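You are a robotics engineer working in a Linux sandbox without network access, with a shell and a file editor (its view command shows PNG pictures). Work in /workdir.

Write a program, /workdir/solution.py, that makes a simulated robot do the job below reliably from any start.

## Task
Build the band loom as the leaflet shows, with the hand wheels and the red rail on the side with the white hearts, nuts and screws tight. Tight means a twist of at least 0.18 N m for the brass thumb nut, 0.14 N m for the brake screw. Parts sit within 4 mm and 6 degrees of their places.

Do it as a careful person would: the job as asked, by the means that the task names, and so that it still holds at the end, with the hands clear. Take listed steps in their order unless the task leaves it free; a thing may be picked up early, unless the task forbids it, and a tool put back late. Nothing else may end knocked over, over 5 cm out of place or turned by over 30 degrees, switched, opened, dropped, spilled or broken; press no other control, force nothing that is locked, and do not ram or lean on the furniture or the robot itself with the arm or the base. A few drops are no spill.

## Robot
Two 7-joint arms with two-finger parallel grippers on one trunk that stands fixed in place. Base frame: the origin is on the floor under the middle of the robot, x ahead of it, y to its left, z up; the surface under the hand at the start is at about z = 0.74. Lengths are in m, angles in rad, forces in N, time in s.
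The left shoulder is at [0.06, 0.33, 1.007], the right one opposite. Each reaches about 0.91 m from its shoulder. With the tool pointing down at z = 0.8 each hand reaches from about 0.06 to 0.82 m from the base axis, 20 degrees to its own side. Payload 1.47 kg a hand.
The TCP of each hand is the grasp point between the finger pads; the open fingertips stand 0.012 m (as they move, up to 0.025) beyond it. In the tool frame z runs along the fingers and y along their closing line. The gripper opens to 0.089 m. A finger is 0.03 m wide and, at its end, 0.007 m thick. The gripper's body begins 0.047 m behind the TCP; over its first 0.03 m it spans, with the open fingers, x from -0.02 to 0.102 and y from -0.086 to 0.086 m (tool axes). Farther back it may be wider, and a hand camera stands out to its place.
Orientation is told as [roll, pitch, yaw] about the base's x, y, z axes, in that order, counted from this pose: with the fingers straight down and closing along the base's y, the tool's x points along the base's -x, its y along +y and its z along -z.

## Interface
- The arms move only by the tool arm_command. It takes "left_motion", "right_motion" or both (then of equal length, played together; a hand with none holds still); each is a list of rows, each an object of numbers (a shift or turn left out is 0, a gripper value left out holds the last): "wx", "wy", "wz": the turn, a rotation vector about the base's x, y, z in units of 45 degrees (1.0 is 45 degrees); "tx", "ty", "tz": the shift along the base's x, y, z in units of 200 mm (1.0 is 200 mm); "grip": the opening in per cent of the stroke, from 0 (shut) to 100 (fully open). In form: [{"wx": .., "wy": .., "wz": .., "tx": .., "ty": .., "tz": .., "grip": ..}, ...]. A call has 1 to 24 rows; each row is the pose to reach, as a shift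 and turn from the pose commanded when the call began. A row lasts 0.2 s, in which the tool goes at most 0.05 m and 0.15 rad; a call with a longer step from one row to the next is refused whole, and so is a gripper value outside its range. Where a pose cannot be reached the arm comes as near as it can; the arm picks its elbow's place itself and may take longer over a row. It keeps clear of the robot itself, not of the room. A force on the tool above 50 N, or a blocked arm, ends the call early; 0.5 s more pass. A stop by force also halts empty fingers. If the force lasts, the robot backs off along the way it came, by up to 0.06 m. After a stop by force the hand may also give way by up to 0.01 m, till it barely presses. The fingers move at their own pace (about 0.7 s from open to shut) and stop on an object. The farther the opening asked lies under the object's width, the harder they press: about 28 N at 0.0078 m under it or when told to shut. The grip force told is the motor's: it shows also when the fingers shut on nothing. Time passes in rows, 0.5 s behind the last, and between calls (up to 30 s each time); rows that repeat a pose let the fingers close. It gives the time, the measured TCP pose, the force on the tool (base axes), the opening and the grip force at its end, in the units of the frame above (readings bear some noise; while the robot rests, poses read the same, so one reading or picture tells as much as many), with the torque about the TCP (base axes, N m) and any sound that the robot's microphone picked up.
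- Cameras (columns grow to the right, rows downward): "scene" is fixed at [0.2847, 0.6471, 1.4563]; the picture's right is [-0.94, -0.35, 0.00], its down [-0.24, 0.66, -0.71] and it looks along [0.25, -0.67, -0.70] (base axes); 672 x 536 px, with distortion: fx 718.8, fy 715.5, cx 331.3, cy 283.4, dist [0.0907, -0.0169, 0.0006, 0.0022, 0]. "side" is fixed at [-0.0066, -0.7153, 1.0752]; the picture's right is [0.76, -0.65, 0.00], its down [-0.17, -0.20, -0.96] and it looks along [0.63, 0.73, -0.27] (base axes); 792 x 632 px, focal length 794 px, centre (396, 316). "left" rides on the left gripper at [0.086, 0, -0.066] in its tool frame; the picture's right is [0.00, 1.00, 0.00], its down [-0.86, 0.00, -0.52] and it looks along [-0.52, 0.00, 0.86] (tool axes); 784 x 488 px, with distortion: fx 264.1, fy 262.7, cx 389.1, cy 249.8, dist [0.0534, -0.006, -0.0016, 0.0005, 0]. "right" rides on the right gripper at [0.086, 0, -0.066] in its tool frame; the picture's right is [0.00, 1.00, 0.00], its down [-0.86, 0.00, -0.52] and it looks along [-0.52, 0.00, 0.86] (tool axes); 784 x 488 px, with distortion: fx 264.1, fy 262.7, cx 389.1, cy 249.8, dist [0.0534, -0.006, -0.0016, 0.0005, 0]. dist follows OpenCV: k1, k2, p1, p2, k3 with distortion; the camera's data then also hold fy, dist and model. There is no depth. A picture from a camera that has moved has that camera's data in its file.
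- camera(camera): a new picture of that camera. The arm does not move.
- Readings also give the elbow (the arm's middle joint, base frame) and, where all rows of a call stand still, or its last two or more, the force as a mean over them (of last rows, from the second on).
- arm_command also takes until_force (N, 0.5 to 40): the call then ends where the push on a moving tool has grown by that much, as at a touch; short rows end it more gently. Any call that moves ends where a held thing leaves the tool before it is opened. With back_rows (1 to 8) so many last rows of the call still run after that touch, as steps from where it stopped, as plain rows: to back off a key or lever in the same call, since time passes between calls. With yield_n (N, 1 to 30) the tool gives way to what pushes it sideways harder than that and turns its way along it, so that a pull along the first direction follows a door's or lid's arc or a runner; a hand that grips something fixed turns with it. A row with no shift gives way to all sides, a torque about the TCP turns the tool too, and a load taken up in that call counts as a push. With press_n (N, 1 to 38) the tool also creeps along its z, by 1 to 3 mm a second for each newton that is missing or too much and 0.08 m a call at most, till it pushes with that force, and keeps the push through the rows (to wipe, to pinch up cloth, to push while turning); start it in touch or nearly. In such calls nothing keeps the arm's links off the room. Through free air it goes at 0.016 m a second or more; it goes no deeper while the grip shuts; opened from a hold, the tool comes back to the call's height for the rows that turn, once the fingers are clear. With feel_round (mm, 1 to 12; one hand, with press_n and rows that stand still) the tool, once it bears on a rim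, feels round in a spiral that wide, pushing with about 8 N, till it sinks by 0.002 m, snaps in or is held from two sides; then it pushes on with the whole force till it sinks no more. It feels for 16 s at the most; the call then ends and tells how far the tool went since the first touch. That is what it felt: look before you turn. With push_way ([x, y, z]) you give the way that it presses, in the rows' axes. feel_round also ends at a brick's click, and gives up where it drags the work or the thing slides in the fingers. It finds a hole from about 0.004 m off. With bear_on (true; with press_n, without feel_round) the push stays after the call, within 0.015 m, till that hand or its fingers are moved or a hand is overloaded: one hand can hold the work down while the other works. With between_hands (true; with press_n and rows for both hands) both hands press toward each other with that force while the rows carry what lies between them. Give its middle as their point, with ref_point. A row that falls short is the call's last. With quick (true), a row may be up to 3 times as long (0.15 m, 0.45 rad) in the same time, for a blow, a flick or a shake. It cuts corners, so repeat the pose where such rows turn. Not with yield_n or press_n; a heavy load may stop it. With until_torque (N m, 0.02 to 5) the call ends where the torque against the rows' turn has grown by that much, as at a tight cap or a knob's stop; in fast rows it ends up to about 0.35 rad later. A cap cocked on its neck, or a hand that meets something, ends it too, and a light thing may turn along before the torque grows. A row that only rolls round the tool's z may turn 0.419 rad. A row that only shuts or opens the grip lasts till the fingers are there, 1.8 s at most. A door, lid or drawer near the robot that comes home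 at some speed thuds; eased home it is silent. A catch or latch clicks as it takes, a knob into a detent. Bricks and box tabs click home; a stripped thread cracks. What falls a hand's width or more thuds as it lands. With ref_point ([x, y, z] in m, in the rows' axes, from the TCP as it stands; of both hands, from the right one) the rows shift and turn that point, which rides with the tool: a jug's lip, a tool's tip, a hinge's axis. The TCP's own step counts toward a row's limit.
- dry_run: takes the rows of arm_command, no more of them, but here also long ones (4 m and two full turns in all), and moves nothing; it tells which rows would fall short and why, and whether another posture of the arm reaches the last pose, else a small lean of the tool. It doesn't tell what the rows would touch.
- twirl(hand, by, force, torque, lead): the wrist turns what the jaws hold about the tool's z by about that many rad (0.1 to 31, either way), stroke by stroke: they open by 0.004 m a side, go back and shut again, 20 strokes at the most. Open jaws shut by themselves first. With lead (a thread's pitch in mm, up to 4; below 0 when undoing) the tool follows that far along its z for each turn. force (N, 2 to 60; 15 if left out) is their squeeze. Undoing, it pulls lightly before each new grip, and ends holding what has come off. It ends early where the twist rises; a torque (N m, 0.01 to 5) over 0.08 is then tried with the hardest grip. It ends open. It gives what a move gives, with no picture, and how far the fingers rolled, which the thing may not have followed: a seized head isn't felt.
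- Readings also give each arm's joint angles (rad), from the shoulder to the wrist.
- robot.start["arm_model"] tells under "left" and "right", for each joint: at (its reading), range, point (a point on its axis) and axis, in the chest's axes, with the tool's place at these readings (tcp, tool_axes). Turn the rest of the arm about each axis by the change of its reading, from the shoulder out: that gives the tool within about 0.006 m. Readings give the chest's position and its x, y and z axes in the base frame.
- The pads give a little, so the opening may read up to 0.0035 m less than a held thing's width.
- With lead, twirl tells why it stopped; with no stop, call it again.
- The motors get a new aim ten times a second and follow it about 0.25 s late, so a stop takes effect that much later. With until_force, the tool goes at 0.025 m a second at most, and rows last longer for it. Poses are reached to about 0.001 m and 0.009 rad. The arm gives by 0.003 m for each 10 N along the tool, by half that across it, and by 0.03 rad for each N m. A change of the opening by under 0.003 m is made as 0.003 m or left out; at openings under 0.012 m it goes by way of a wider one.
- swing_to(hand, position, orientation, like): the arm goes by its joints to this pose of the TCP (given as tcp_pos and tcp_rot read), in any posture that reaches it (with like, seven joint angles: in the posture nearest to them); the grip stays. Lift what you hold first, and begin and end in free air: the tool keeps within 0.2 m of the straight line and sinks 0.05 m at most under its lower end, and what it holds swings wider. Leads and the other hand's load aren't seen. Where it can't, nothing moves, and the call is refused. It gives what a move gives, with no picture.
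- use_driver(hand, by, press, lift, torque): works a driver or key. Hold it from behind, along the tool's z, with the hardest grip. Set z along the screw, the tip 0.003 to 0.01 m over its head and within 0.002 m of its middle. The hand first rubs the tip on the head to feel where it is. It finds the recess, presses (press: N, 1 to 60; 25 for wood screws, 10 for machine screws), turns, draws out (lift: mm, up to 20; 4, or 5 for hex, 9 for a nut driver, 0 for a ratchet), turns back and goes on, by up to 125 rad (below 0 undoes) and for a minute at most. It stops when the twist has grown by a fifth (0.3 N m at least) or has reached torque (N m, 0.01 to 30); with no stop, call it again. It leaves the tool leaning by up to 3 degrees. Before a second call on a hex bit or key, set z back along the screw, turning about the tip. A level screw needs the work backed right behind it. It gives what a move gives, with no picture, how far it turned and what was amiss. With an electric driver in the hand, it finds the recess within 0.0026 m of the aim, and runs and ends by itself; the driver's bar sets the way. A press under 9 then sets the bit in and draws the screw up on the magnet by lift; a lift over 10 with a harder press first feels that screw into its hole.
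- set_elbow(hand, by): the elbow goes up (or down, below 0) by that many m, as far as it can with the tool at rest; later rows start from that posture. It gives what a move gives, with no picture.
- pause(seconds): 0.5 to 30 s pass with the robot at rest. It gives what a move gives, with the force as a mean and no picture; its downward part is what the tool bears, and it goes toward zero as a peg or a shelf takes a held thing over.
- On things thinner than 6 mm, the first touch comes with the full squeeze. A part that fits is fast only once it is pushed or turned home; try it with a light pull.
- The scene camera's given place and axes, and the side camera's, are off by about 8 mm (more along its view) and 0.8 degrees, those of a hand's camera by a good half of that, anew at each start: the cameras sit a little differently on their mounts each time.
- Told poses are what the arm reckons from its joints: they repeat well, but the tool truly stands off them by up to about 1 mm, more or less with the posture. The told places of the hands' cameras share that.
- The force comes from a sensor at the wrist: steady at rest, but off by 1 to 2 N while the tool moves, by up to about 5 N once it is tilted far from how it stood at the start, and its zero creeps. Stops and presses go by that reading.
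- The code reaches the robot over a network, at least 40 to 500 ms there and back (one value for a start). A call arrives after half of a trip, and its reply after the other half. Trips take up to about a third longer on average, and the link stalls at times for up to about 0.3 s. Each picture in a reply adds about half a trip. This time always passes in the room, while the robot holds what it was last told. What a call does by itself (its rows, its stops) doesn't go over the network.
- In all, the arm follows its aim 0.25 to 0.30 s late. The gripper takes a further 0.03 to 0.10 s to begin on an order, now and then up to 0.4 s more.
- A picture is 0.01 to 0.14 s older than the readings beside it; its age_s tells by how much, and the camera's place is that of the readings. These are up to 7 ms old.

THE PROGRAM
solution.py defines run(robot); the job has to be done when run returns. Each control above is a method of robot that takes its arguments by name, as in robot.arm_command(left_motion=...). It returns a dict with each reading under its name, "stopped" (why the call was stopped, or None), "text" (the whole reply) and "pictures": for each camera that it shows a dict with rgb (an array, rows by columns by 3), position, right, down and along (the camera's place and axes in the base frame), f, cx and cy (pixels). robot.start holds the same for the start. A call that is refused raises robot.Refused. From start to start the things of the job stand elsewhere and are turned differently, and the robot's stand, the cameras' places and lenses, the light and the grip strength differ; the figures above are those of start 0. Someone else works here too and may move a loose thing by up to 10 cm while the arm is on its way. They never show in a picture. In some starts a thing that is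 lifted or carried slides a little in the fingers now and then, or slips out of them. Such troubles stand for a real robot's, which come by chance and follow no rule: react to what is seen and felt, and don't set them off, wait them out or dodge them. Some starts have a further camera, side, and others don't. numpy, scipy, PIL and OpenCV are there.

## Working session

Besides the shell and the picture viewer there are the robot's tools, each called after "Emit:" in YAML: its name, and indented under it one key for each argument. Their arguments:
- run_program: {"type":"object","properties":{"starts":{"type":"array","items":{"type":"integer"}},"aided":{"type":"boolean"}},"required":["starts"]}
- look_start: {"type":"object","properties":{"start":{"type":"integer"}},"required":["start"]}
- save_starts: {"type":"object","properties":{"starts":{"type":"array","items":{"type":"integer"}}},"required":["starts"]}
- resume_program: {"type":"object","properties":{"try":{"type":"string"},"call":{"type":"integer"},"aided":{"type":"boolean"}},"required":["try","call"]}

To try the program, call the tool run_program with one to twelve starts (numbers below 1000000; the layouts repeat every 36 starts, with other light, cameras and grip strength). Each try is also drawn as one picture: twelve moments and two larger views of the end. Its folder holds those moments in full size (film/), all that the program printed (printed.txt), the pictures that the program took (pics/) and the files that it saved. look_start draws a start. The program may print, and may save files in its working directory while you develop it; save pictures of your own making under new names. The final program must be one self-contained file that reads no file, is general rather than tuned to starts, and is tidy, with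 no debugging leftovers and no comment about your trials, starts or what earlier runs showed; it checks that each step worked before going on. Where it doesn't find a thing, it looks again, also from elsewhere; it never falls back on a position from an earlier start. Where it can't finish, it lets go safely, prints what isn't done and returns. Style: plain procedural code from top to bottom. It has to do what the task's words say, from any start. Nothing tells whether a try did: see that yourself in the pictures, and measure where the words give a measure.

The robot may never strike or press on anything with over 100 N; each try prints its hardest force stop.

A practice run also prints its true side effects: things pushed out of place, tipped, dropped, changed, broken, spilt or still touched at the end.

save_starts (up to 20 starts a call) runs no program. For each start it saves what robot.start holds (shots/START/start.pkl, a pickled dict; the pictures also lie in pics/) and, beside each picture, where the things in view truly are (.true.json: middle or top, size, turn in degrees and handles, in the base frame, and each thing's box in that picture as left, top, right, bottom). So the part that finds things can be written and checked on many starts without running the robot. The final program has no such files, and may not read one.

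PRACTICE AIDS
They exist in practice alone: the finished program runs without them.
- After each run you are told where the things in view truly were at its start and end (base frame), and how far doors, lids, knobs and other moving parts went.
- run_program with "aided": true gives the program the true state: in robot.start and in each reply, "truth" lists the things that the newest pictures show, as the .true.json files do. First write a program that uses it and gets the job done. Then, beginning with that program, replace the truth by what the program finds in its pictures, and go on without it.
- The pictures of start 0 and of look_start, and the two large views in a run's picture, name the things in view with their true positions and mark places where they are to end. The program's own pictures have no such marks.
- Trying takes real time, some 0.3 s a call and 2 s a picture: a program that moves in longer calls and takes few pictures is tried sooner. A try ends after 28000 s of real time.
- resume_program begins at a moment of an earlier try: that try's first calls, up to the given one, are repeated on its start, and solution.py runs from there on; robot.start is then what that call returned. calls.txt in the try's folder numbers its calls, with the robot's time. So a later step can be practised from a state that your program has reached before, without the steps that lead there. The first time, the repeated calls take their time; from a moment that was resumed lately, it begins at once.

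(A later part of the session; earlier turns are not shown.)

```bash
cd /workdir; cat src/d_see.py src/e_find.py
```

```text
# ---------------------------------------------------------------- pictures

def make_view(picture, hand, tool, levers, gap):
    """A picture freed of its distortion, with its edges and the part of it that the fingers leave free."""
    f, cx, cy = picture["f"], picture["cx"], picture["cy"]
    height, width = picture["rgb"].shape[:2]
    lens, ideal = (np.array([[f, 0, cx], [0, fy, cy], [0, 0, 1]]) for fy in (picture.get("fy", f), f))
    u, v = cv2.initUndistortRectifyMap(lens, np.array(picture.get("dist", np.zeros(5)), float), None, ideal,
                                       (width, height), cv2.CV_32FC1)
    rgb = cv2.GaussianBlur(cv2.remap(picture["rgb"].astype(np.float32), u, v, cv2.INTER_CUBIC), (0, 0), 0.6)
    axes = Rotation.from_matrix(np.array([picture["right"], picture["down"], picture["along"]]).T).as_matrix()
    view = dict(hand=hand, told=tool, levers=levers, on_tool=inverse(tool) @ pose(picture["position"], axes), gap=gap, f=f,
                centre=np.array([cx, cy]), rgb=np.clip(rgb + 0.5, 0, 255).astype(np.uint8),
                framed=(u > 3) & (u < width - 4) & (v > 3) & (v < height - 4))
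    place_view(view)
    fingers = np.zeros((height, width), np.uint8)
    for box in finger_model(gap)["boxes"]:
        corners = project(view, apply(view["tool"], list(itertools.product(*box.T))))[0]
        cv2.fillConvexPoly(fingers, cv2.convexHull(corners.astype(np.int32)), 1)
    view["free"] = view["framed"] & (cv2.dilate(fingers, np.ones((9, 9))) == 0)
    dx, dy = (cv2.Sobel(rgb, cv2.CV_32F, *order) for order in ((1, 0), (0, 1)))
    heading = np.arctan2((2 * dx * dy).sum(2), (dx * dx - dy * dy).sum(2)) / 2 + np.pi / 2
    edges = cv2.Canny(dx.astype(np.int16), dy.astype(np.int16), 22, 40, L2gradient=True) > 0
    view["edges"] = np.where(edges & view["free"], (heading * 16 / np.pi).astype(int) % 16, -9).astype(np.int8)
    return view


def take_view(hand):
    picture = command("camera", camera=hand)["pictures"][hand]
    return make_view(picture, hand, *joint_state(hand), finger_gap(hand))


def place_view(view):
    """Sets where the tool and its camera truly stood, by the calibration."""
    view["tool"] = nudged(view["told"], view["levers"] @ S["zero"][view["hand"]])
    view["camera"] = view["tool"] @ view["on_tool"] @ S["mount"][view["hand"]]


def project(view, points):
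    """Pixels of points, and the points in the camera's frame."""
    local = apply(inverse(view["camera"]), points)
    return local[..., :2] / np.maximum(local[..., 2:], 1e-3) * view["f"] + view["centre"], local


def at_pixels(image, uv):
    """The picture's values at pixels; those outside it read as its border."""
    height, width = image.shape[:2]
    return image[np.clip(uv[..., 1] + 0.5, 0, height - 1).astype(int), np.clip(uv[..., 0] + 0.5, 0, width - 1).astype(int)]


def has_colour(rgb, colour):
    """Which pixels of a picture have the colour."""
    hue, saturation, brightness = cv2.split(cv2.cvtColor(rgb * np.float32(1 / 255), cv2.COLOR_RGB2HSV))
    h0, h1, s0, s1, b0, b1 = COLOURS[colour]
    hue = np.where(hue < h0, hue + 360, np.where(hue >= h0 + 360, hue - 360, hue))
    return (hue <= h1) & (saturation >= s0) & (saturation <= s1) & (brightness >= b0) & (brightness <= b1)


def edge_distances(view, coloured):
    """For 8 headings, each pixel's distance in quarter pixels to an edge that runs that way beside the colour."""
    edges = np.where(cv2.dilate(coloured, np.ones((5, 5))) > 0, view["edges"], -9)
    away = (((edges < 0) | ((edges - 2 * k + 1) & 15 > 3)).astype(np.uint8) for k in range(8))
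    return np.array([cv2.convertScaleAbs(np.minimum(cv2.distanceTransform(a, cv2.DIST_L2, 3), 63), alpha=4) for a in away])


def outline_match(model, poses, view, slack):
    """For many poses: the share of the outline that is in the picture, and the share that lies near edges."""
    T = (inverse(view["camera"]) @ poses).astype(np.float32)
    way = -unit(np.einsum("nij,ni->nj", T[:, :3, :3], T[:, :3, 3]))
    row = np.minimum(np.arccos(np.clip(way[:, 2], -1, 1)) * 12 / np.pi, 11).astype(int)
    column = (np.arctan2(way[:, 1], way[:, 0]) * 12 / np.pi + 12).astype(int) % 24
    turned = outline_table(model)[row * 24 + column].reshape(len(T), -1, 3) @ np.swapaxes(T[:, :3, :3], 1, 2)
    points, tangents = turned[:, 0::2] + T[:, None, :3, 3], turned[:, 1::2]
    depth = np.maximum(points[..., 2], 1e-3)
    x, y = points[..., 0] / depth, points[..., 1] / depth
    heading = np.arctan2(tangents[..., 1] - y * tangents[..., 2], tangents[..., 0] - x * tangents[..., 2])
    height, width = view["free"].shape
    u = np.clip(x * view["f"] + np.float32(view["centre"][0] + 0.5), 0, width - 1).astype(np.int32)
    v = np.clip(y * view["f"] + np.float32(view["centre"][1] + 0.5), 0, height - 1).astype(np.int32)
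    shown = view["free"][v, u]
    away = view["distances"][(heading * (8 / np.pi) + 8).astype(np.int32) % 8, v, u]
    near = 1 - away / np.minimum(6 + 4 * slack * view["f"] / depth, 250)
    return shown.mean(1), (shown * np.maximum(near, 0)).mean(1)


def unhidden(view, points, others):
    """Which points none of the other things hides."""
    eye, seen = view["camera"][:3, 3], np.ones(len(points), bool)
    sight = unit(points - eye)
    for other in others:
        model, back = S["models"][other["kind"]], inverse(other["pose"])
        close = np.flatnonzero(length(np.cross(sight, other["pose"][:3, 3] - eye)) < model["radius"])
        if len(close) and other["kind"] != "mat":
            seen[close] &= ~blocked(model, apply(back, points[close]), apply(back, eye), -0.4 * MM)
    return seen


def shown_edges(model, T, view, others):
    """The model's edge points that a view shows, in the model's frame."""
    eye = view["camera"][:3, 3]
    edges = visible_edges(model, apply(inverse(T), eye))
    points, back = apply(T, edges[:, :3]), inverse(view["tool"])
    keep = at_pixels(view["framed"], project(view, points)[0])
    keep &= ~blocked(finger_model(view["gap"]), apply(back, points), apply(back, eye), 1 * MM)
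    return edges[keep][unhidden(view, points[keep], others)]


def edge_misses(edges, T, view, radius):
    """How far across, in pixels, the nearest picture edge is from each model edge point, and how that changes."""
    points = apply(T, edges[:, :3])
    uv, local = project(view, points)
    along = unit(project(view, points + 0.2 * MM * edges[:, 3:] @ T[:3, :3].T)[0] - uv)
    across = along[:, ::-1] * [-1, 1]
    offsets = np.arange(-np.ceil(radius) - 1, np.ceil(radius) + 1.1, 0.5)
    grid = (uv[:, None, None] + across[:, None, None] * offsets[:, None]
            + along[:, None, None] * np.array([-1, 1])[:, None, None]).astype(np.float32).reshape(len(uv), -1, 2)
    strips = cv2.remap(view["rgb"], grid, None, cv2.INTER_CUBIC).astype(np.float32).reshape(len(uv), 2, -1, 3)
    profile = strips.mean(1)
    slope = length(profile[:, 2:] - profile[:, :-2])
    before, peak, after = slope[:, :-2], slope[:, 1:-1], slope[:, 2:]
    straight = length(strips[:, 0, 2:-2] - strips[:, 1, 2:-2]) < peak + 3
    offsets = offsets[2:-2] + 0.25 * (before - after) / np.minimum(before - 2 * peak + after, -1e-6)
    merit = np.where((peak >= before) & (peak > after) & (peak > 4) & straight & (np.abs(offsets) < radius),
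                     peak / (peak + 8) * np.exp(-(offsets / radius) ** 2), 0)
    best = np.arange(len(uv)), merit.argmax(1)
    pull = np.c_[across, -(across * local[:, :2]).sum(1) / local[:, 2]] * view["f"] / local[:, 2:]
    miss = np.where(merit[best] > 0, offsets[best], 0)
    weight = np.where(merit[best] > 0, peak[best] / (peak[best] + 8) / (1 + (3 * miss / radius) ** 2), 0)
    outward = pull @ view["camera"][:3, :3].T
    return dict(miss=miss, weight=weight, by_thing=np.c_[outward, np.cross(points - T[:3, 3], outward)],
                by_camera=-np.c_[pull, np.cross(local, pull)])


def fit_pose(kind, T, views, others=(), radii=(4, 3, 2, 1.5, 1.5), spread=(0.02, 0.02, 0.02, 0.5, 0.5, 0.5), axes=np.eye(3)):
    """Moves a model onto the edges in the views; spread tells how far it may shift and turn along the axes."""
    model, start = S["models"][kind], T
    both = np.kron(np.eye(2), axes)
    prior = both @ np.diag(1 / np.square(spread)) @ both.T
    for k, radius in enumerate(radii):
        if k % 2 == 0:
            shown = [(view, shown_edges(model, T, view, others)) for view in views]
        H, g = prior.copy(), prior @ step_between(T, start)
        for view, edges in shown:
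            if len(edges) > 5:
                e = edge_misses(edges, T, view, radius)
                H += e["by_thing"].T * e["weight"] @ e["by_thing"]
                g += e["by_thing"].T * e["weight"] @ e["miss"]
        T = nudged(T, np.linalg.solve(H, g))
    return T


def agreement(kind, T, views, others=(), radius=2.5):
    """How well the views bear out a thing at a pose, from 0 to 1, and how many whole views of it they hold."""
    model, total, count = S["models"][kind], 0, 0
    for view in views:
        edges = shown_edges(model, T, view, others)
        if len(edges) > 5:
            e = edge_misses(edges, T, view, radius)
            share = len(edges) / len(visible_edges(model, apply(inverse(T), view["camera"][:3, 3])))
            body = apply(T, model["body"])
            uv, seen = project(view, body)[0], unhidden(view, body, others)
            coloured = has_colour(at_pixels(view["rgb"], uv)[None], model["colour"])[0][seen & at_pixels(view["free"], uv)]
            total += share * np.mean((e["weight"] > 0) * np.exp(-(e["miss"] / (0.48 * radius)) ** 2)) * min(
                (coloured.sum() + 1) / (0.7 * len(coloured) + 1), 1)
            count += share
    return total / max(count, 1e-9), count


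# ---------------------------------------------------------------- finding things

def covers(kind, points, margin):
    """Which points lie over the mat or the base, grown by the margin."""
    over = np.zeros(len(points), bool)
    for thing in every(kind):
        reach = S["models"][kind]["boxes"][0, 1, :2] + margin
        over |= (np.abs(apply(inverse(thing["pose"]), points)[:, :2]) < reach).all(1)
    return over


def grounds(middle, reach, step, margin):
    """Grid points round a place, on each surface that may bear a thing there."""
    x, y = np.meshgrid(*(np.arange(-r, r + step, step) for r in np.broadcast_to(reach, 2)))
    points = np.c_[x.ravel() + middle[0], y.ravel() + middle[1], np.zeros(x.size)]
    if not every("mat"):
        return points + MAT_Z * Z
    off_base = ~covers("base", points, -margin)
    return np.vstack([points[off_base & ~covers("mat", points, -margin)] + TABLE_Z * Z,
                      points[off_base & covers("mat", points, margin)] + MAT_Z * Z,
                      points[covers("base", points, margin)] + BASE_Z * Z])


def ground_under(point):
    return BASE_Z if covers("base", point[None], 0)[0] else MAT_Z if covers("mat", point[None], 0)[0] else TABLE_Z


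def orientations(model, step, leaning):
    """The orientations in which a thing may lie, or else lean."""
    ups = model["rests"]
    if leaning:
        slopes = [a for a in np.arange(0, 360, 22.5) if a % 90 or model["round"]]
        ups = [turn(axis, a) @ up for axis, up in ((Y, Z), (X, Z))[:2 - model["round"]] for a in slopes]
    headings = turn(Z, np.arange(0, 360, 180 / np.ceil(min(model["size"] / step * 1.2, 45))))
    R = np.concatenate([headings @ turn_onto(up, Z) for up in ups])
    return R[distinct(model, R, 3 if len(headings) > 40 else 7)]


def search_step(model):
    return np.clip(model["size"] / 14, 2.5 * MM, 8 * MM)


def prepared(view, colour, others):
    """A view with its distances to the edges of a colour, and the depth at which known things block it."""
    depth = np.where(view["free"], np.float32(9), np.float32(0))
    for thing in others:
        if thing["kind"] not in ("mat", "base", "leaflet"):
            for box in S["models"][thing["kind"]]["hulls"]:
                uv, local = project(view, apply(thing["pose"], list(itertools.product(*box.T))))
                if local[:, 2].min() > 0.02:
                    covered = cv2.fillConvexPoly(np.zeros(depth.shape, np.uint8), cv2.convexHull(uv.astype(np.int32)), 1)
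                    np.minimum(depth, local[:, 2].max(), out=depth, where=covered > 0)
    coloured = has_colour(view["rgb"], colour).astype(np.uint8)
    distances = edge_distances(view, coloured)
    return dict(view, distances=distances, depth=depth.astype(np.float16),
                nearest=np.where(cv2.dilate(coloured, np.ones((7, 7))), distances.min(0), np.uint8(255)))


def in_sight(view, points):
    """Which points a prepared view shows, their pixels and their depths."""
    uv, local = project(view, points)
    return (at_pixels(view["depth"], uv) > local[..., 2]) & (local[..., 2] > 0.03), uv, local[..., 2]


def match(model, poses, views, slack, least=-1):
    """How well the outline at each pose lies on edges in the views; poses that fall under the least are given up."""
    tally, alive = np.zeros((len(poses), 2)), np.ones(len(poses), bool)
    for view in views:
        shown = np.flatnonzero(alive)
        shown = shown[in_sight(view, poses[shown, :3, 3])[0] | (model["size"] > 0.1)]
        for first in range(0, len(shown), 4000):
            some = shown[first:first + 4000]
            tally[some] += np.transpose(outline_match(model, poses[some], view, slack))
        alive &= tally[:, 1] > least * tally[:, 0] - 0.2
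    return alive * tally[:, 1] / (tally[:, 0] + 0.6)


def guesses(model, views, middle, reach, thorough):
    """Poses on a grid round a place at which the model may be, the likeliest first."""
    step = search_step(model)
    thickness = np.sort(model["high"] - model["low"])[1]
    ground = grounds(middle, reach, step, min(model["size"] / 3, 0.03))
    choices = [(ground, orientations(model, step, False))]
    if thorough:
        choices.append((ground, orientations(model, step, True)))
    elif model["size"] < 0.05:
        brink = covers("mat", ground, 0.02) & ~covers("mat", ground, -0.01)
        choices.append((ground[brink], orientations(model, step, True)))
    poses, scores = np.zeros((0, 4, 4)), np.zeros(0)
    for points, R in choices:
        heights = np.round(lowest(model, R), 3)
        for height in np.unique(heights):
            seeds, votes = points + height * Z, np.zeros((2, len(points)))
            for view in views:
                shown, uv, depth = in_sight(view, seeds)
                near = at_pixels(view["nearest"], uv)
                votes += [shown, shown & (near < 255) & (near * depth / view["f"] / 4 < thickness / 2 + step)]
            seeds = seeds[(votes[1] >= min(len(views), 2)) & (votes[1] >= 0.5 * votes[0])]
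            for some in np.array_split(seeds, len(seeds) * np.sum(heights == height) // 40000 + 1):
                fresh = pose(some[:, None], R[heights == height]).reshape(-1, 4, 4)
                poses, scores = np.concatenate([poses, fresh]), np.r_[scores, match(model, fresh, views, step, 0.35)]
                best = np.argsort(-scores)[:min(np.count_nonzero(scores), 20000)]
                poses, scores = poses[best], scores[best]
    return poses


def polished(model, poses, views):
    """The best matching pose round each of these rough ones, and its match."""
    random = np.random.default_rng(0)
    for reach in search_step(model) * np.array([0.9, 0.45, 0.25]):
        steps = random.uniform(-reach, reach, (90, 4)) * (np.arange(90) > 0)[:, None]
        tries = pose(poses[:, None, :3, 3] + steps[:, :3] * [1, 1, 0.3],
                     turn(Z, np.degrees(steps[:, 3] / model["radius"])) @ poses[:, None, :3, :3])
        scores = match(model, tries.reshape(-1, 4, 4), views, reach / 2).reshape(len(poses), -1)
        poses = tries[np.arange(len(poses)), scores.argmax(1)]
    return poses, scores.max(1)


def laid_flat(model, T):
    """The pose in which the thing rests on the surface under it, if it nearly does."""
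    ups = (model["flips"] @ model["rests"].T).transpose(0, 2, 1).reshape(-1, 3)
    up = T[2, :3]
    if model["round"]:
        ups = np.c_[np.outer(length(ups[:, :2]), unit(up[:2])), ups[:, 2]]
    rest = ups[np.argmax(ups @ up)]
    if rest @ up < 0.96:
        return None
    R = turn_onto(T[:3, :3] @ rest, Z) @ T[:3, :3]
    return pose([*T[:2, 3], ground_under(T[:3, 3]) + lowest(model, R)], R)


def settle(kind, T, views, others):
    """Fits a thing as it lies flat and as it leans; gives the merit and the pose of the more credible fit."""
    model, fits = S["models"][kind], []
    free = fit_pose(kind, T, views, others, (3, 3, 2, 1.5))
    flat = laid_flat(model, T)
    flat = laid_flat(model, free) if flat is None else pose(T[:3, 3], flat[:3, :3])
    if flat is not None:
        flat = fit_pose(kind, flat, views, others, (3, 2, 1.5, 1.5), (0.02, 0.02, 3e-4, 1e-4, 1e-4, 0.5))
        fits.append((merit(kind, flat, views, others) - hovering(model, flat), flat))
    fits.append((merit(kind, free, views, others) - hovering(model, free) - 0.05, free))
    return max(fits, key=lambda fit: fit[0])


def hovering(model, T):
    """What speaks against a pose that touches no surface or sinks into one."""
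    below = [level for level in (TABLE_Z, MAT_Z, BASE_Z) if level <= ground_under(T[:3, 3]) + 0.009]
    height = T[2, 3] - lowest(model, T[:3, :3]) - np.array(below)
    return np.clip(20 * (np.maximum(height - 2 * MM, -height - 1 * MM)), 0, 0.12).min()


def look_alikes(model, T):
    """Other poses in which the thing would fill much the same room: turned over or round, or slid along."""
    extent, middle = model["high"] - model["low"], (model["high"] + model["low"]) / 2
    if model["size"] < 0.06:
        bulk, R = model["body"].mean(0), orientations(model, 0.003, False)
        poses = pose(apply(T, bulk) - R @ bulk, R)
        poses[:, 2, 3] = ground_under(T[:3, 3]) + lowest(model, R)
        return np.concatenate([poses, [T @ pose(2 * bulk[2] * Z, turn(X, 180))]])
    R = Rotation.create_group("O").as_matrix()
    R = np.concatenate([[np.eye(3)], R[np.abs(np.abs(R) @ extent - extent).max(1) < 5 * MM]])
    poses = [T @ pose(middle - r @ middle, r) for r in R[distinct(model, R, 10)]]
    poses = np.array([other for other in poses if (laid_flat(model, other) is None) == (laid_flat(model, T) is None)])
    slides = np.arange(-48, 49, 4) * MM if model["size"] > 0.1 else [0]
    return shifted(poses[:, None], np.outer(slides, T[:3, np.argmax(extent)])).reshape(-1, 4, 4)


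def overlaps(kind, T, others):
    body = apply(T, S["models"][kind]["body"])
    return any(inside(S["models"][t["kind"]], apply(inverse(t["pose"]), body)).mean() > 0.25
               for t in others if t["kind"] != "mat")


def nearest_views(views, point, count):
    """The prepared views that show a point from nearest by."""
    showing = [view for view in views if in_sight(view, point)[0]]
    return sorted(showing, key=lambda view: length(project(view, point)[1]))[:count]


def free_seats(kind, middle, reach):
    """For each empty seat of this kind near a place, poses from down in it to up on its rim."""
    return [shifted(spot_pose(seat), np.outer(np.arange(-THREAD * bool(seat["torque"]), min(seat["depth"], 0.025), 0.003), Z))
            for seat in S["seats"] if seat["kind"] == kind and seat["on"]["pose"] is not None and not occupant(seat)
            and (np.abs(spot_pose(seat)[:2, 3] - middle[:2]) < np.add(reach, 0.01)).all()]


def candidates(kind, views, middle, reach, thorough, count):
    """The best fitting thing of this kind at each of the likeliest places."""
    model, others, places, found = S["models"][kind], known(), [], []
    views = [prepared(view, model["colour"], others) for view in views]
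    poses = guesses(model, views, middle, reach, thorough)
    for T in free_seats(kind, middle, reach):
        near = nearest_views(views, T[0, :3, 3], 6)
        if near:
            places.append((*polished(model, T, near), near))
    while len(poses) and len(places) < 3 * count + 2:
        here = length(poses[:, :3, 3] - poses[0, :3, 3]) < min(0.4 * model["size"], 0.03)
        tries, poses = poses[here][:300], poses[~here]
        near = nearest_views(views, tries[0, :3, 3], 6)
        if near and not overlaps(kind, tries[0], others):
            places.append((*polished(model, tries[distinct(model, tries[:, :3, :3], 25)[:6]], near), near))
    for tries, scores, near in sorted(places, key=lambda place: -place[1].max()):
        tries = tries[np.argsort(-scores)[:3]]
        if len(found) == count or overlaps(kind, tries[0], [c for c in found if c["merit"] > SURE]):
            continue
        fits = [settle(kind, T, near, others) for T in tries]
        score, T = max(fits, key=lambda fit: fit[0])
        if score > 0.3:
            tries = look_alikes(model, T)
            tries = polished(model, tries, near)[0] if len(tries) < 25 else tries
            tries = sorted(tries, key=lambda T: -merit(kind, T, near[:3], others, 4))[:3]
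            score, T = max(fits + [settle(kind, T, near, others) for T in tries], key=lambda fit: fit[0])
        found.append(dict(kind=kind, pose=T, merit=score, views=[dict(view, distances=None, depth=None, nearest=None) for view in near[:4]]))
    return found


def merit(kind, T, views, others, radius=2.5):
    score, count = agreement(kind, T, views, others, radius)
    return score * count / (count + 0.25)


def known(without=()):
    return [t for t in S["things"] if t["pose"] is not None and not any(t is w for w in without)]


def find(things, views, middle, reach, least=SURE, thorough=False):
    """Gives the things that have no pose the best fitting ones near a place; tells the doubtful fits left over."""
    kinds = [thing["kind"] for thing in lost(things)]
    found = [c for kind in sorted(set(kinds)) for c in candidates(kind, views, middle, reach, thorough, len(kinds) + 2)]
    found.sort(key=lambda c: -c["merit"])
    for c in found:
        waiting = [thing for thing in lost(things) if thing["kind"] == c["kind"]]
        if waiting and c["merit"] > least and not overlaps(c["kind"], c["pose"], known()):
            waiting[0].update(c)
    return [c for c in found if c["merit"] > 0.25 and not overlaps(c["kind"], c["pose"], known())]


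def lost(things):
    return [thing for thing in things if thing["pose"] is None]


def look(hand, target, count, distance=0.26):
    """Takes pictures of a place from sides that differ as much as the arm allows."""
    ray = CAMERA_AXES @ unit(np.array([0, -0.3, 1]))
    downward = turn(Y, np.degrees(np.arcsin(-ray[0]))) @ TOOL_AT_ZERO
    leans = [np.eye(3)] + [turn(turn(Z, a) @ X, b) for a in range(0, 360, 30) for b in (18, 33, 48)]
    R = (np.array(leans)[:, None] @ turn(Z, np.arange(0, 360, 30)) @ downward).reshape(-1, 3, 3)
    R = R[R[:, 2, 2] < -0.7]
    tools, rays = pose(target - R @ (CAMERA_AT + distance * ray), R), R @ ray
    joints, usable = in_reach(hand, tools)
    around = obstacles()
    usable &= (hand_room(tools, FULL_GAP, around) > 0.015) & (gaps(forearm_boxes(hand, joints), around) > 0.015)
    for other in known():
        if length(other["pose"][:3, 3] - target) > 0.03 and other["kind"] not in ("mat", "base"):
            back = inverse(other["pose"])
            usable &= ~blocked(S["models"][other["kind"]], apply(back, target - distance * rays), apply(back, target), 0)
    views, fresh = [], np.full(len(R), 2.0)
    while len(views) < count and usable.any():
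        effort = np.abs(joints - natural_joints(hand)).max(1)
        k = np.argmax(np.where(usable, fresh - 0.2 * effort - 2 * np.abs(rays[:, 2] + 0.92) - R[:, 2, 2], -9))
        usable[k] = False
        try:
            travel(hand, tools[k], None if S["held"][hand] else FULL_GAP)
        except Blocked:
            continue
        views.append(take_view(hand))
        apart = np.arccos(np.clip((np.einsum("nij,ij->n", R, R[k]) - 1) / 2, -1, 1))
        fresh = np.minimum(fresh, np.minimum(length(rays - rays[k]) / 0.6, 1) + np.minimum(apart / 1.4, 1))
    return views


def calibrate(views, radii):
    """Finds how the cameras sit on their mounts and how far the joints read off, together with the base's pose."""
    base = every("base")[0]
    prior = np.diag(1 / np.square([1, 1, 1e-6, 1e-6, 1e-6, 1] + 2 * ([0.0015] * 6 + [0.0003] * 7)))
    for radius in radii:
        offsets = [np.r_[step_between(S["mount"][hand], np.eye(4)), -S["zero"][hand]] for hand in HANDS]
        H, g = prior.copy(), prior @ np.concatenate([np.zeros(6), *offsets])
        for view in views:
            edges = shown_edges(S["models"]["base"], base["pose"], view, known([base]))
            edges = edges[np.abs(edges[:, 2]) < 1e-4]
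            if len(edges) > 30:
                e = edge_misses(edges, base["pose"], view, radius)
                shift, spin = view["levers"][:3].T, view["levers"][3:].T
                by_joints = -e["by_thing"] @ np.c_[shift + np.cross(spin, base["pose"][:3, 3] - view["tool"][:3, 3]), spin].T
                J = np.hstack([e["by_thing"]] + [np.c_[e["by_camera"], by_joints] * (view["hand"] == hand) for hand in HANDS])
                H, g = H + J.T * e["weight"] @ J, g + J.T * e["weight"] @ e["miss"]
        steps = np.linalg.solve(H, g)
        base["pose"] = nudged(base["pose"], steps[:6])
        for hand, step in zip(HANDS, steps[6:].reshape(2, 13)):
            S["mount"][hand] = S["mount"][hand] @ nudged(np.eye(4), step[:6])
            S["zero"][hand] = S["zero"][hand] + step[6:]
        for view in views:
            place_view(view)
```

```bash
cd /workdir; cat src/f_survey.py src/g_plan.py
```

```text
# ---------------------------------------------------------------- the first look round

def set_up(robot):
    start = robot.start
    S.update(robot=robot, reading=start, arms=start["arm_model"], chest=np.array(start["chest position"]), things=[],
             seats=[], failed=[], held=dict.fromkeys(HANDS), mount=dict.fromkeys(HANDS, np.eye(4)), zero=dict.fromkeys(HANDS, np.zeros(7)),
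             models={kind: make_model(shape) for kind, shape in SHAPES.items()})
    for hand in HANDS:
        move(hand, shifted(tool_pose(hand), Z * (1.1 - tool_pose(hand)[2, 3])), gap=FULL_GAP)
    for hand in HANDS:
        swing(hand, park_pose(hand))


def add(*kinds):
    things = [dict(kind=kind, pose=None) for kind in kinds]
    S["things"] += things
    return things


def levelled(T, height):
    return pose([*T[:2, 3], height], turn(Z, np.degrees(np.arctan2(T[1, 0], T[0, 0]))))


def on_base(x, y, z=0):
    """A point given in mm from the middle of the base's top, with the hearts toward -x."""
    return apply(every("base")[0]["pose"], np.array([x, y, z]) * MM)


def find_base():
    """Finds the base and the leaflet from high above, and turns the base's frame by the hearts."""
    base, leaflet = add("base", "leaflet")
    views = []
    for hand, y in (("left", 0.05), ("left", 0.2), ("right", -0.15)):
        views += look(hand, np.array([0.58, y, MAT_Z]), 3, 0.43)
        find([base], views[::-1], (0.55, 0), (0.35, 0.4), 0.15)
        find([leaflet], views, (0.8, 0), 0.3, 0.15)
        if not lost(S["things"]):
            break
    else:
        raise Trouble("the base or the leaflet was not found")
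    base["pose"] = levelled(base["pose"], BASE_Z)
    whiteness = [sum(at_pixels(view["rgb"], project(view, on_base(x, y))[0]).min().item()
                     for y in (-55, 55) for view in base["views"]) for x in (-69, 69)]
    if whiteness[1] > whiteness[0]:
        base["pose"] = base["pose"] @ pose(R=turn(Z, 180))
    return views


def find_mat(views):
    """The mat is the green patch round the base."""
    x, y = np.meshgrid(np.arange(-500, 500, 4), np.arange(-700, 700, 4))
    points = apply(every("base")[0]["pose"], np.stack([x, y, np.full(x.shape, -23)], 2) * MM)
    votes = np.zeros(x.shape)
    for view in views:
        uv = project(view, points)[0]
        votes += at_pixels(view["free"], uv) * (has_colour(at_pixels(view["rgb"], uv), "green") - 0.4)
    green = cv2.morphologyEx((votes > 0.5).astype(np.uint8), cv2.MORPH_OPEN, np.ones((3, 3)))
    patch = max(cv2.findContours(green, cv2.RETR_EXTERNAL, cv2.CHAIN_APPROX_NONE)[0], key=cv2.contourArea)
    corners = cv2.boxPoints(cv2.minAreaRect(points[patch[:, 0, 1], patch[:, 0, 0], :2].astype(np.float32)))
    short = min(corners[1] - corners[0], corners[2] - corners[1], key=length)
    guess = pose([*corners.mean(0), MAT_Z], turn(Z, np.degrees(np.arctan2(short[1], short[0]))))
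    fitted = fit_pose("mat", guess, views, known(), (8, 6, 4, 3, 2), (0.02, 0.02, 1e-5, 1e-5, 1e-5, 0.1))
    add("mat")[0]["pose"] = fitted


def look_round():
    """Takes pictures of the whole work place with both hands, and calibrates their cameras on the base."""
    views = find_base()
    base, leaflet = S["things"]
    middle = on_base(0, 0)
    for hand, places in (("left", [(-0.12, 0.33), (0.1, 0.36), (0.2, 0.15)]), ("right", [(-0.1, -0.33), (0.1, -0.3)])):
        views += look(hand, middle, 4)
        for x, y in places:
            views += look(hand, middle + [x, y, 0], 2)
    calibrate(views, (14, 12, 10, 8, 6, 5, 4, 4, 3, 3, 2, 2, 1.5))
    for hand in HANDS:
        if agreement("base", base["pose"], [view for view in views if view["hand"] == hand])[0] < 0.5:
            raise Trouble(f"the {hand} camera could not be calibrated")
    leaflet["pose"] = fit_pose("leaflet", leaflet["pose"], views, known([leaflet]), (8, 6, 4, 3))
    return views


def look_closer(point, count, distance):
    """Pictures of a place by the hand that is nearer to it, or else by the other."""
    for hand in sorted(HANDS, key=lambda hand: (not S["held"][hand], length(shoulder(hand) - point))):
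        views = look(hand, point, count, distance)
        if views:
            return views
    return []


def seek(things, views, middle, reach):
    """Finds things in the views, looking closer where a fit is doubtful; tells whether all are found."""
    for thorough in (False, True):
        doubtful = find(things, views, middle, reach, thorough=thorough)
        for c in doubtful[:len(lost(things)) + 2]:
            same = [thing for thing in lost(things) if thing["kind"] == c["kind"]]
            if same and not overlaps(c["kind"], c["pose"], known()):
                close = look_closer(c["pose"][:3, 3], 3, 0.15 + S["models"][c["kind"]]["size"] / 2)
                views += close
                find(lost(things), close + c["views"][:max(2 - len(close), 0)], c["pose"][:3, 3], 0.03, LIKELY, True)
        if not lost(things):
            return True
    return False


def seek_everywhere(things, views, first=0):
    """Searches the whole work place, with more pictures from elsewhere for as long as something is missing."""
    for places in ([], [(x, y) for y in (380, 130, -130, -380) for x in (-140, 170)],
                   [(x, y) for y in (-460, -230, 0, 230, 460) for x in (-180, 40, 260)])[first:]:
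        views += [view for x, y in places for view in look_closer(on_base(x, y, -23), 1, 0.24)]
        if seek(things, views[-22:], on_base(60, 0), (0.33, 0.58) if places else (0.31, 0.47)):
            return
    raise Trouble(f"the {lost(things)[0]['kind']} was not found")


def find_holder(thing):
    """A holder is under the thing that it holds."""
    kind = HOLDERS[thing["kind"]]
    along = thing["pose"][:3, 2 if S["models"][thing["kind"]]["round"] else 0]
    guess = pose(thing["pose"][:3, 3], turn(Z, np.degrees(np.arctan2(along[1], along[0]))))
    guess = levelled(guess, ground_under(guess[:3, 3]) - S["models"][kind]["low"][2])
    guess = fit_pose(kind, guess, thing["views"], known(), (3, 2), (0.001, 0.001, 1e-5, 1e-5, 1e-5, 0.01))
    add(kind)[0]["pose"] = guess


def find_parts(views):
    find_mat(views)
    held = add(*HOLDERS)
    seek_everywhere(held, views)
    for thing in held:
        find_holder(thing)
    for kinds in (["screw block"], ["red rail", "blue rail"], ["notched post"] * 4 + ["grooved post"] * 2,
                  ["washer"] * 2, ["nut"] * 2, ["screw"] * 2):
        seek_everywhere(add(*kinds), views)
    for thing in S["things"]:
        thing.pop("views", None)


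# ---------------------------------------------------------------- planning grips

def grips_of(kind):
    """Tool poses in a thing's frame, the widths there, and costs that are low for a broad hold near the middle."""
    model = S["models"][kind]
    if "grips" not in model:
        across, back = (a.ravel() * MM for a in np.meshgrid(np.arange(-14.5, 15), np.arange(0.5, 25)))
        found = []
        for axis, width, points, insets in GRIPS[kind]:
            width, reach, rows = width * MM, tip_reach(width * MM), []
            pads = [np.c_[across, np.full(across.shape, side * (width / 2 - 0.5 * MM)), reach - back] for side in (-1, 1)]
            by_faces = model["round"] and axis[2] == 1
            R = turn_onto(Y, axis) @ turn(Y, [0] if by_faces else np.arange(0, 360, 15))[:, None] @ turn(Z, [0, 180])
            R = R.reshape(-1, 3, 3)
            asides = (0, -0.01, 0.01, -0.02, 0.02)[:5 if by_faces else 3 if model["size"] < 0.06 else 1]
            for point, inset, aside in itertools.product(np.array(points) * MM, np.array(insets) * MM, asides):
                tools = pose(point - R @ [aside, 0, reach - inset], R)
                room = gaps(placed_boxes(hand_model(width + PLAY), tools), placed_boxes(model, np.eye(4))).min(1)
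                rows += [(T, min(inside(model, apply(T, pad)).sum() for pad in pads), length(point), aside)
                         for T in tools[room > (2 if model["round"] else 4) * MM]]
            broadest = min(max(row[1] for row in rows), 250)
            found += [(T, width, 0.25 * broadest / min(area, broadest) + 5 * offset + 50 * abs(aside), aside == 0)
                      for T, area, offset, aside in rows if area > 0.15 * broadest]
        model["grips"] = dict(zip(("tools", "widths", "costs", "centred"), map(np.array, zip(*found))))
    return model["grips"]


def variants(model, T):
    """The poses in which a thing looks just as it does at this one."""
    if not model["round"]:
        return T @ pose(R=model["flips"])
    level = unit(np.cross(Z, T[:3, 2])) if abs(T[2, 2]) < 0.9999 else Y
    R = np.stack([np.cross(level, T[:3, 2]), level, T[:3, 2]], 1)
    return pose(T[:3, 3], (R @ model["flips"][:, None] @ turn(Z, np.arange(0, 360, 15))).reshape(-1, 3, 3))


def aligned(model, T, goal):
    """The pose that is as good as the goal and needs the least turn from T."""
    options = goal[:3, :3] @ model["flips"]
    if model["round"]:
        options = [turn_onto(T[:3, 2], R[:, 2]) @ T[:3, :3] for R in options]
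    return pose(goal[:3, 3], max(options, key=lambda R: np.trace(R.T @ T[:3, :3])))


def backed(T, distance):
    return shifted(T, -distance * T[..., :3, 2])


def efforts(tools, gap, rise, around):
    """For both hands, what it costs to work at each tool pose: coming along the fingers and going straight up."""
    costs = np.full((2, len(tools)), np.inf)
    ok = np.flatnonzero((tools[:, 2, 2] < -0.38) & (np.abs(tools[:, 2, 1]) < 0.72))
    room = np.full(len(tools), 0.008)
    for back, up in ((0, 0), (APPROACH / 2, 0), (APPROACH, 0), (0, rise / 2), (0, rise)):
        if len(ok):
            room[ok] = np.minimum(room[ok], hand_room(shifted(backed(tools[ok], back), up * Z), gap, around, 0.011))
            ok = ok[room[ok] > 0.6 * MM]
    for k, hand in enumerate(HANDS):
        near = ok[length(tools[ok, :3, 3] - 0.25 * tools[ok, :3, 2] - shoulder(hand)) < 0.8]
        if len(near):
            poses = np.concatenate([tools[near], backed(tools[near], APPROACH), shifted(tools[near], rise * Z)])
            joints, reached = in_reach(hand, poses)
            reached &= gaps(forearm_boxes(hand, joints), around) > 0.01
            joints, reached = joints.reshape(3, -1, 7), reached.reshape(3, -1).all(0)
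            strain = 0.02 * joints[0, :, 6] ** 2 + 0.1 * joints[0, :, 4] ** 2 + 2 * np.maximum(0.9 - joints[..., 3].min(0), 0)
            slant = 2.5 * (1 + tools[near, 2, 2]) + 1.5 * np.abs(tools[near, 2, 1])
            costs[k, near] = np.where(reached, strain + slant + 120 * (0.008 - room[near]), np.inf)
        for T in (T for failed, T in S["failed"] if failed == hand):
            costs[k] += 1.5 * (length(tools[:, :3, 3] - T[:3, 3]) < 0.02) * (
                np.einsum("nij,ij->n", tools[:, :3, :3], T[:3, :3]) > 2.8)
    return costs


def holds(kind, spot, around, grips, wanted, play, leans=(0,)):
    """For both hands and each wanted grip: the least cost and the tool pose of holding a thing at a spot.

    A thing may lean about its x in the closing fingers, at a cost.
    """
    poses = np.array([variants(S["models"][kind], spot_pose(spot) @ pose(R=turn(X, lean))) for lean in leans])
    tools = poses.reshape(-1, 1, 4, 4) @ grips["tools"]
    costs = np.full((2,) + tools.shape[:2], np.inf)
    for width in np.unique(grips["widths"][wanted]):
        some = wanted & (grips["widths"] == width)
        costs[:, :, some] = efforts(tools[:, some].reshape(-1, 4, 4), width + play, spot["depth"] + HOVER,
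                                    around).reshape(2, len(tools), -1)
    costs += np.repeat(np.abs(leans) / 12, poses.shape[1])[:, None]
    return costs.min(1), tools[costs.argmin(1), np.arange(len(wanted))]


def make_spot(on, at, depth=0, **details):
    """A place for a part, given in the frame of the thing it is on; depth is how far the part goes down into it."""
    return dict(on=on, at=at, depth=depth, **details)


def spot_pose(spot):
    return spot["on"]["pose"] @ spot["at"]


def depth_of(thing):
    """How far a thing has to rise to be free of what it may be in or on."""
    near = [seat["depth"] for seat in S["seats"]
            if seat["kind"] == thing["kind"] and length(spot_pose(seat)[:2, 3] - thing["pose"][:2, 3]) < 0.01]
    return max(near + [0.018])


def stopovers(thing, around):
    """Free places where a thing can be put down to be gripped anew or by the other hand."""
    model, mat = S["models"][thing["kind"]], every("mat")[0]
    x, y = np.meshgrid(np.arange(-0.15, 0.151, 0.015), np.arange(-0.39, 0.391, 0.015))
    points = np.c_[x.ravel(), y.ravel(), np.zeros(x.size)]
    frames = mat["pose"] @ pose(points + 0.03 * Z)
    room = gaps((frames, np.tile([1e-3, 1e-3, 0.03], (len(points), 1))), around, 0.08)
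    reach = np.max([length(frames[:, :2, 3] - shoulder(hand)[:2]) for hand in HANDS], 0)
    worth, spots = np.minimum(room, 0.065) - 0.15 * np.abs(reach - 0.58), []
    for _ in range(3):
        point = points[np.argmax(np.where(room > min(model["radius"], 0.025) + 0.008, worth, -9))]
        worth = worth - 0.05 * (length(points - point) < 0.12)
        for up in model["rests"]:
            R = turn(Z, np.arange(0, 360, 45)) @ turn_onto(up, Z)
            spots += [make_spot(mat, pose(point + lowest(model, r) * Z, r)) for r in R[distinct(model, R, 10)]]
    return [spot for spot in spots if gaps(placed_boxes(model, spot_pose(spot)), around).min() > 0.01
            and covers("mat", apply(spot_pose(spot), model["body"]), -0.01).all()]


def route(thing, goal, hops, play):
    """The cheapest way of a thing to its goal in so many moves at the most: its cost and its first move."""
    kind, around, grips = thing["kind"], obstacles([thing]), grips_of(thing["kind"])
    wanted = grips["centred"] | (play < PLAY)
    spots = [goal, make_spot(thing, np.eye(4), depth_of(thing))]
    options = [holds(kind, goal, around, grips, wanted, play),
               holds(kind, spots[1], around, grips, wanted, play, (0, -10, 10, -18, 18) if "rail" in kind else (0,))]
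    wanted = (grips["centred"] & (hops > 2)) | np.isfinite(options[0][0]).any(0) | np.isfinite(options[1][0]).any(0)
    if hops > 1 and np.isfinite(options[1][0]).any():
        spots += stopovers(thing, around)
        options += [holds(kind, spot, around, grips, wanted, play) for spot in spots[2:]]
    costs = np.array([option[0] + grips["costs"] / 2 for option in options])
    moves = np.array([(costs + leaving).min((1, 2)) for leaving in costs]) + 1.2
    moves[:, 1] = np.inf
    remaining = np.r_[0, np.full(len(spots) - 1, np.inf)]
    for _ in range(hops - 1):
        remaining = np.minimum(remaining, (moves + remaining).min(1))
    stop = np.argmin(moves[1] + remaining)
    k, g = np.unravel_index(np.argmin(costs[1] + costs[stop]), costs.shape[1:])
    return dict(cost=moves[1, stop] + remaining[stop], thing=thing, spot=spots[stop], hand=HANDS[k], play=play,
                grip=grips["tools"][g], width=grips["widths"][g], take=options[1][1][k, g], put=options[stop][1][k, g])


def plan(things, goal):
    """The next move for one of the things, the one that gets to the goal most easily if any gets there at once."""
    best = min((route(thing, goal, 1, PLAY) for thing in things), key=lambda way: way["cost"])
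    for thing, (hops, play, good) in itertools.product(things, ((2, PLAY, 3.3), (3, PLAY / 2, 9))):
        if best["cost"] > (good if thing is things[0] else 99):
            best = min(best, route(thing, goal, hops, play), key=lambda way: way["cost"])
    if best["cost"] > 99:
        raise Blocked(f"no way to grip the {things[0]['kind']} was found")
    return best
```

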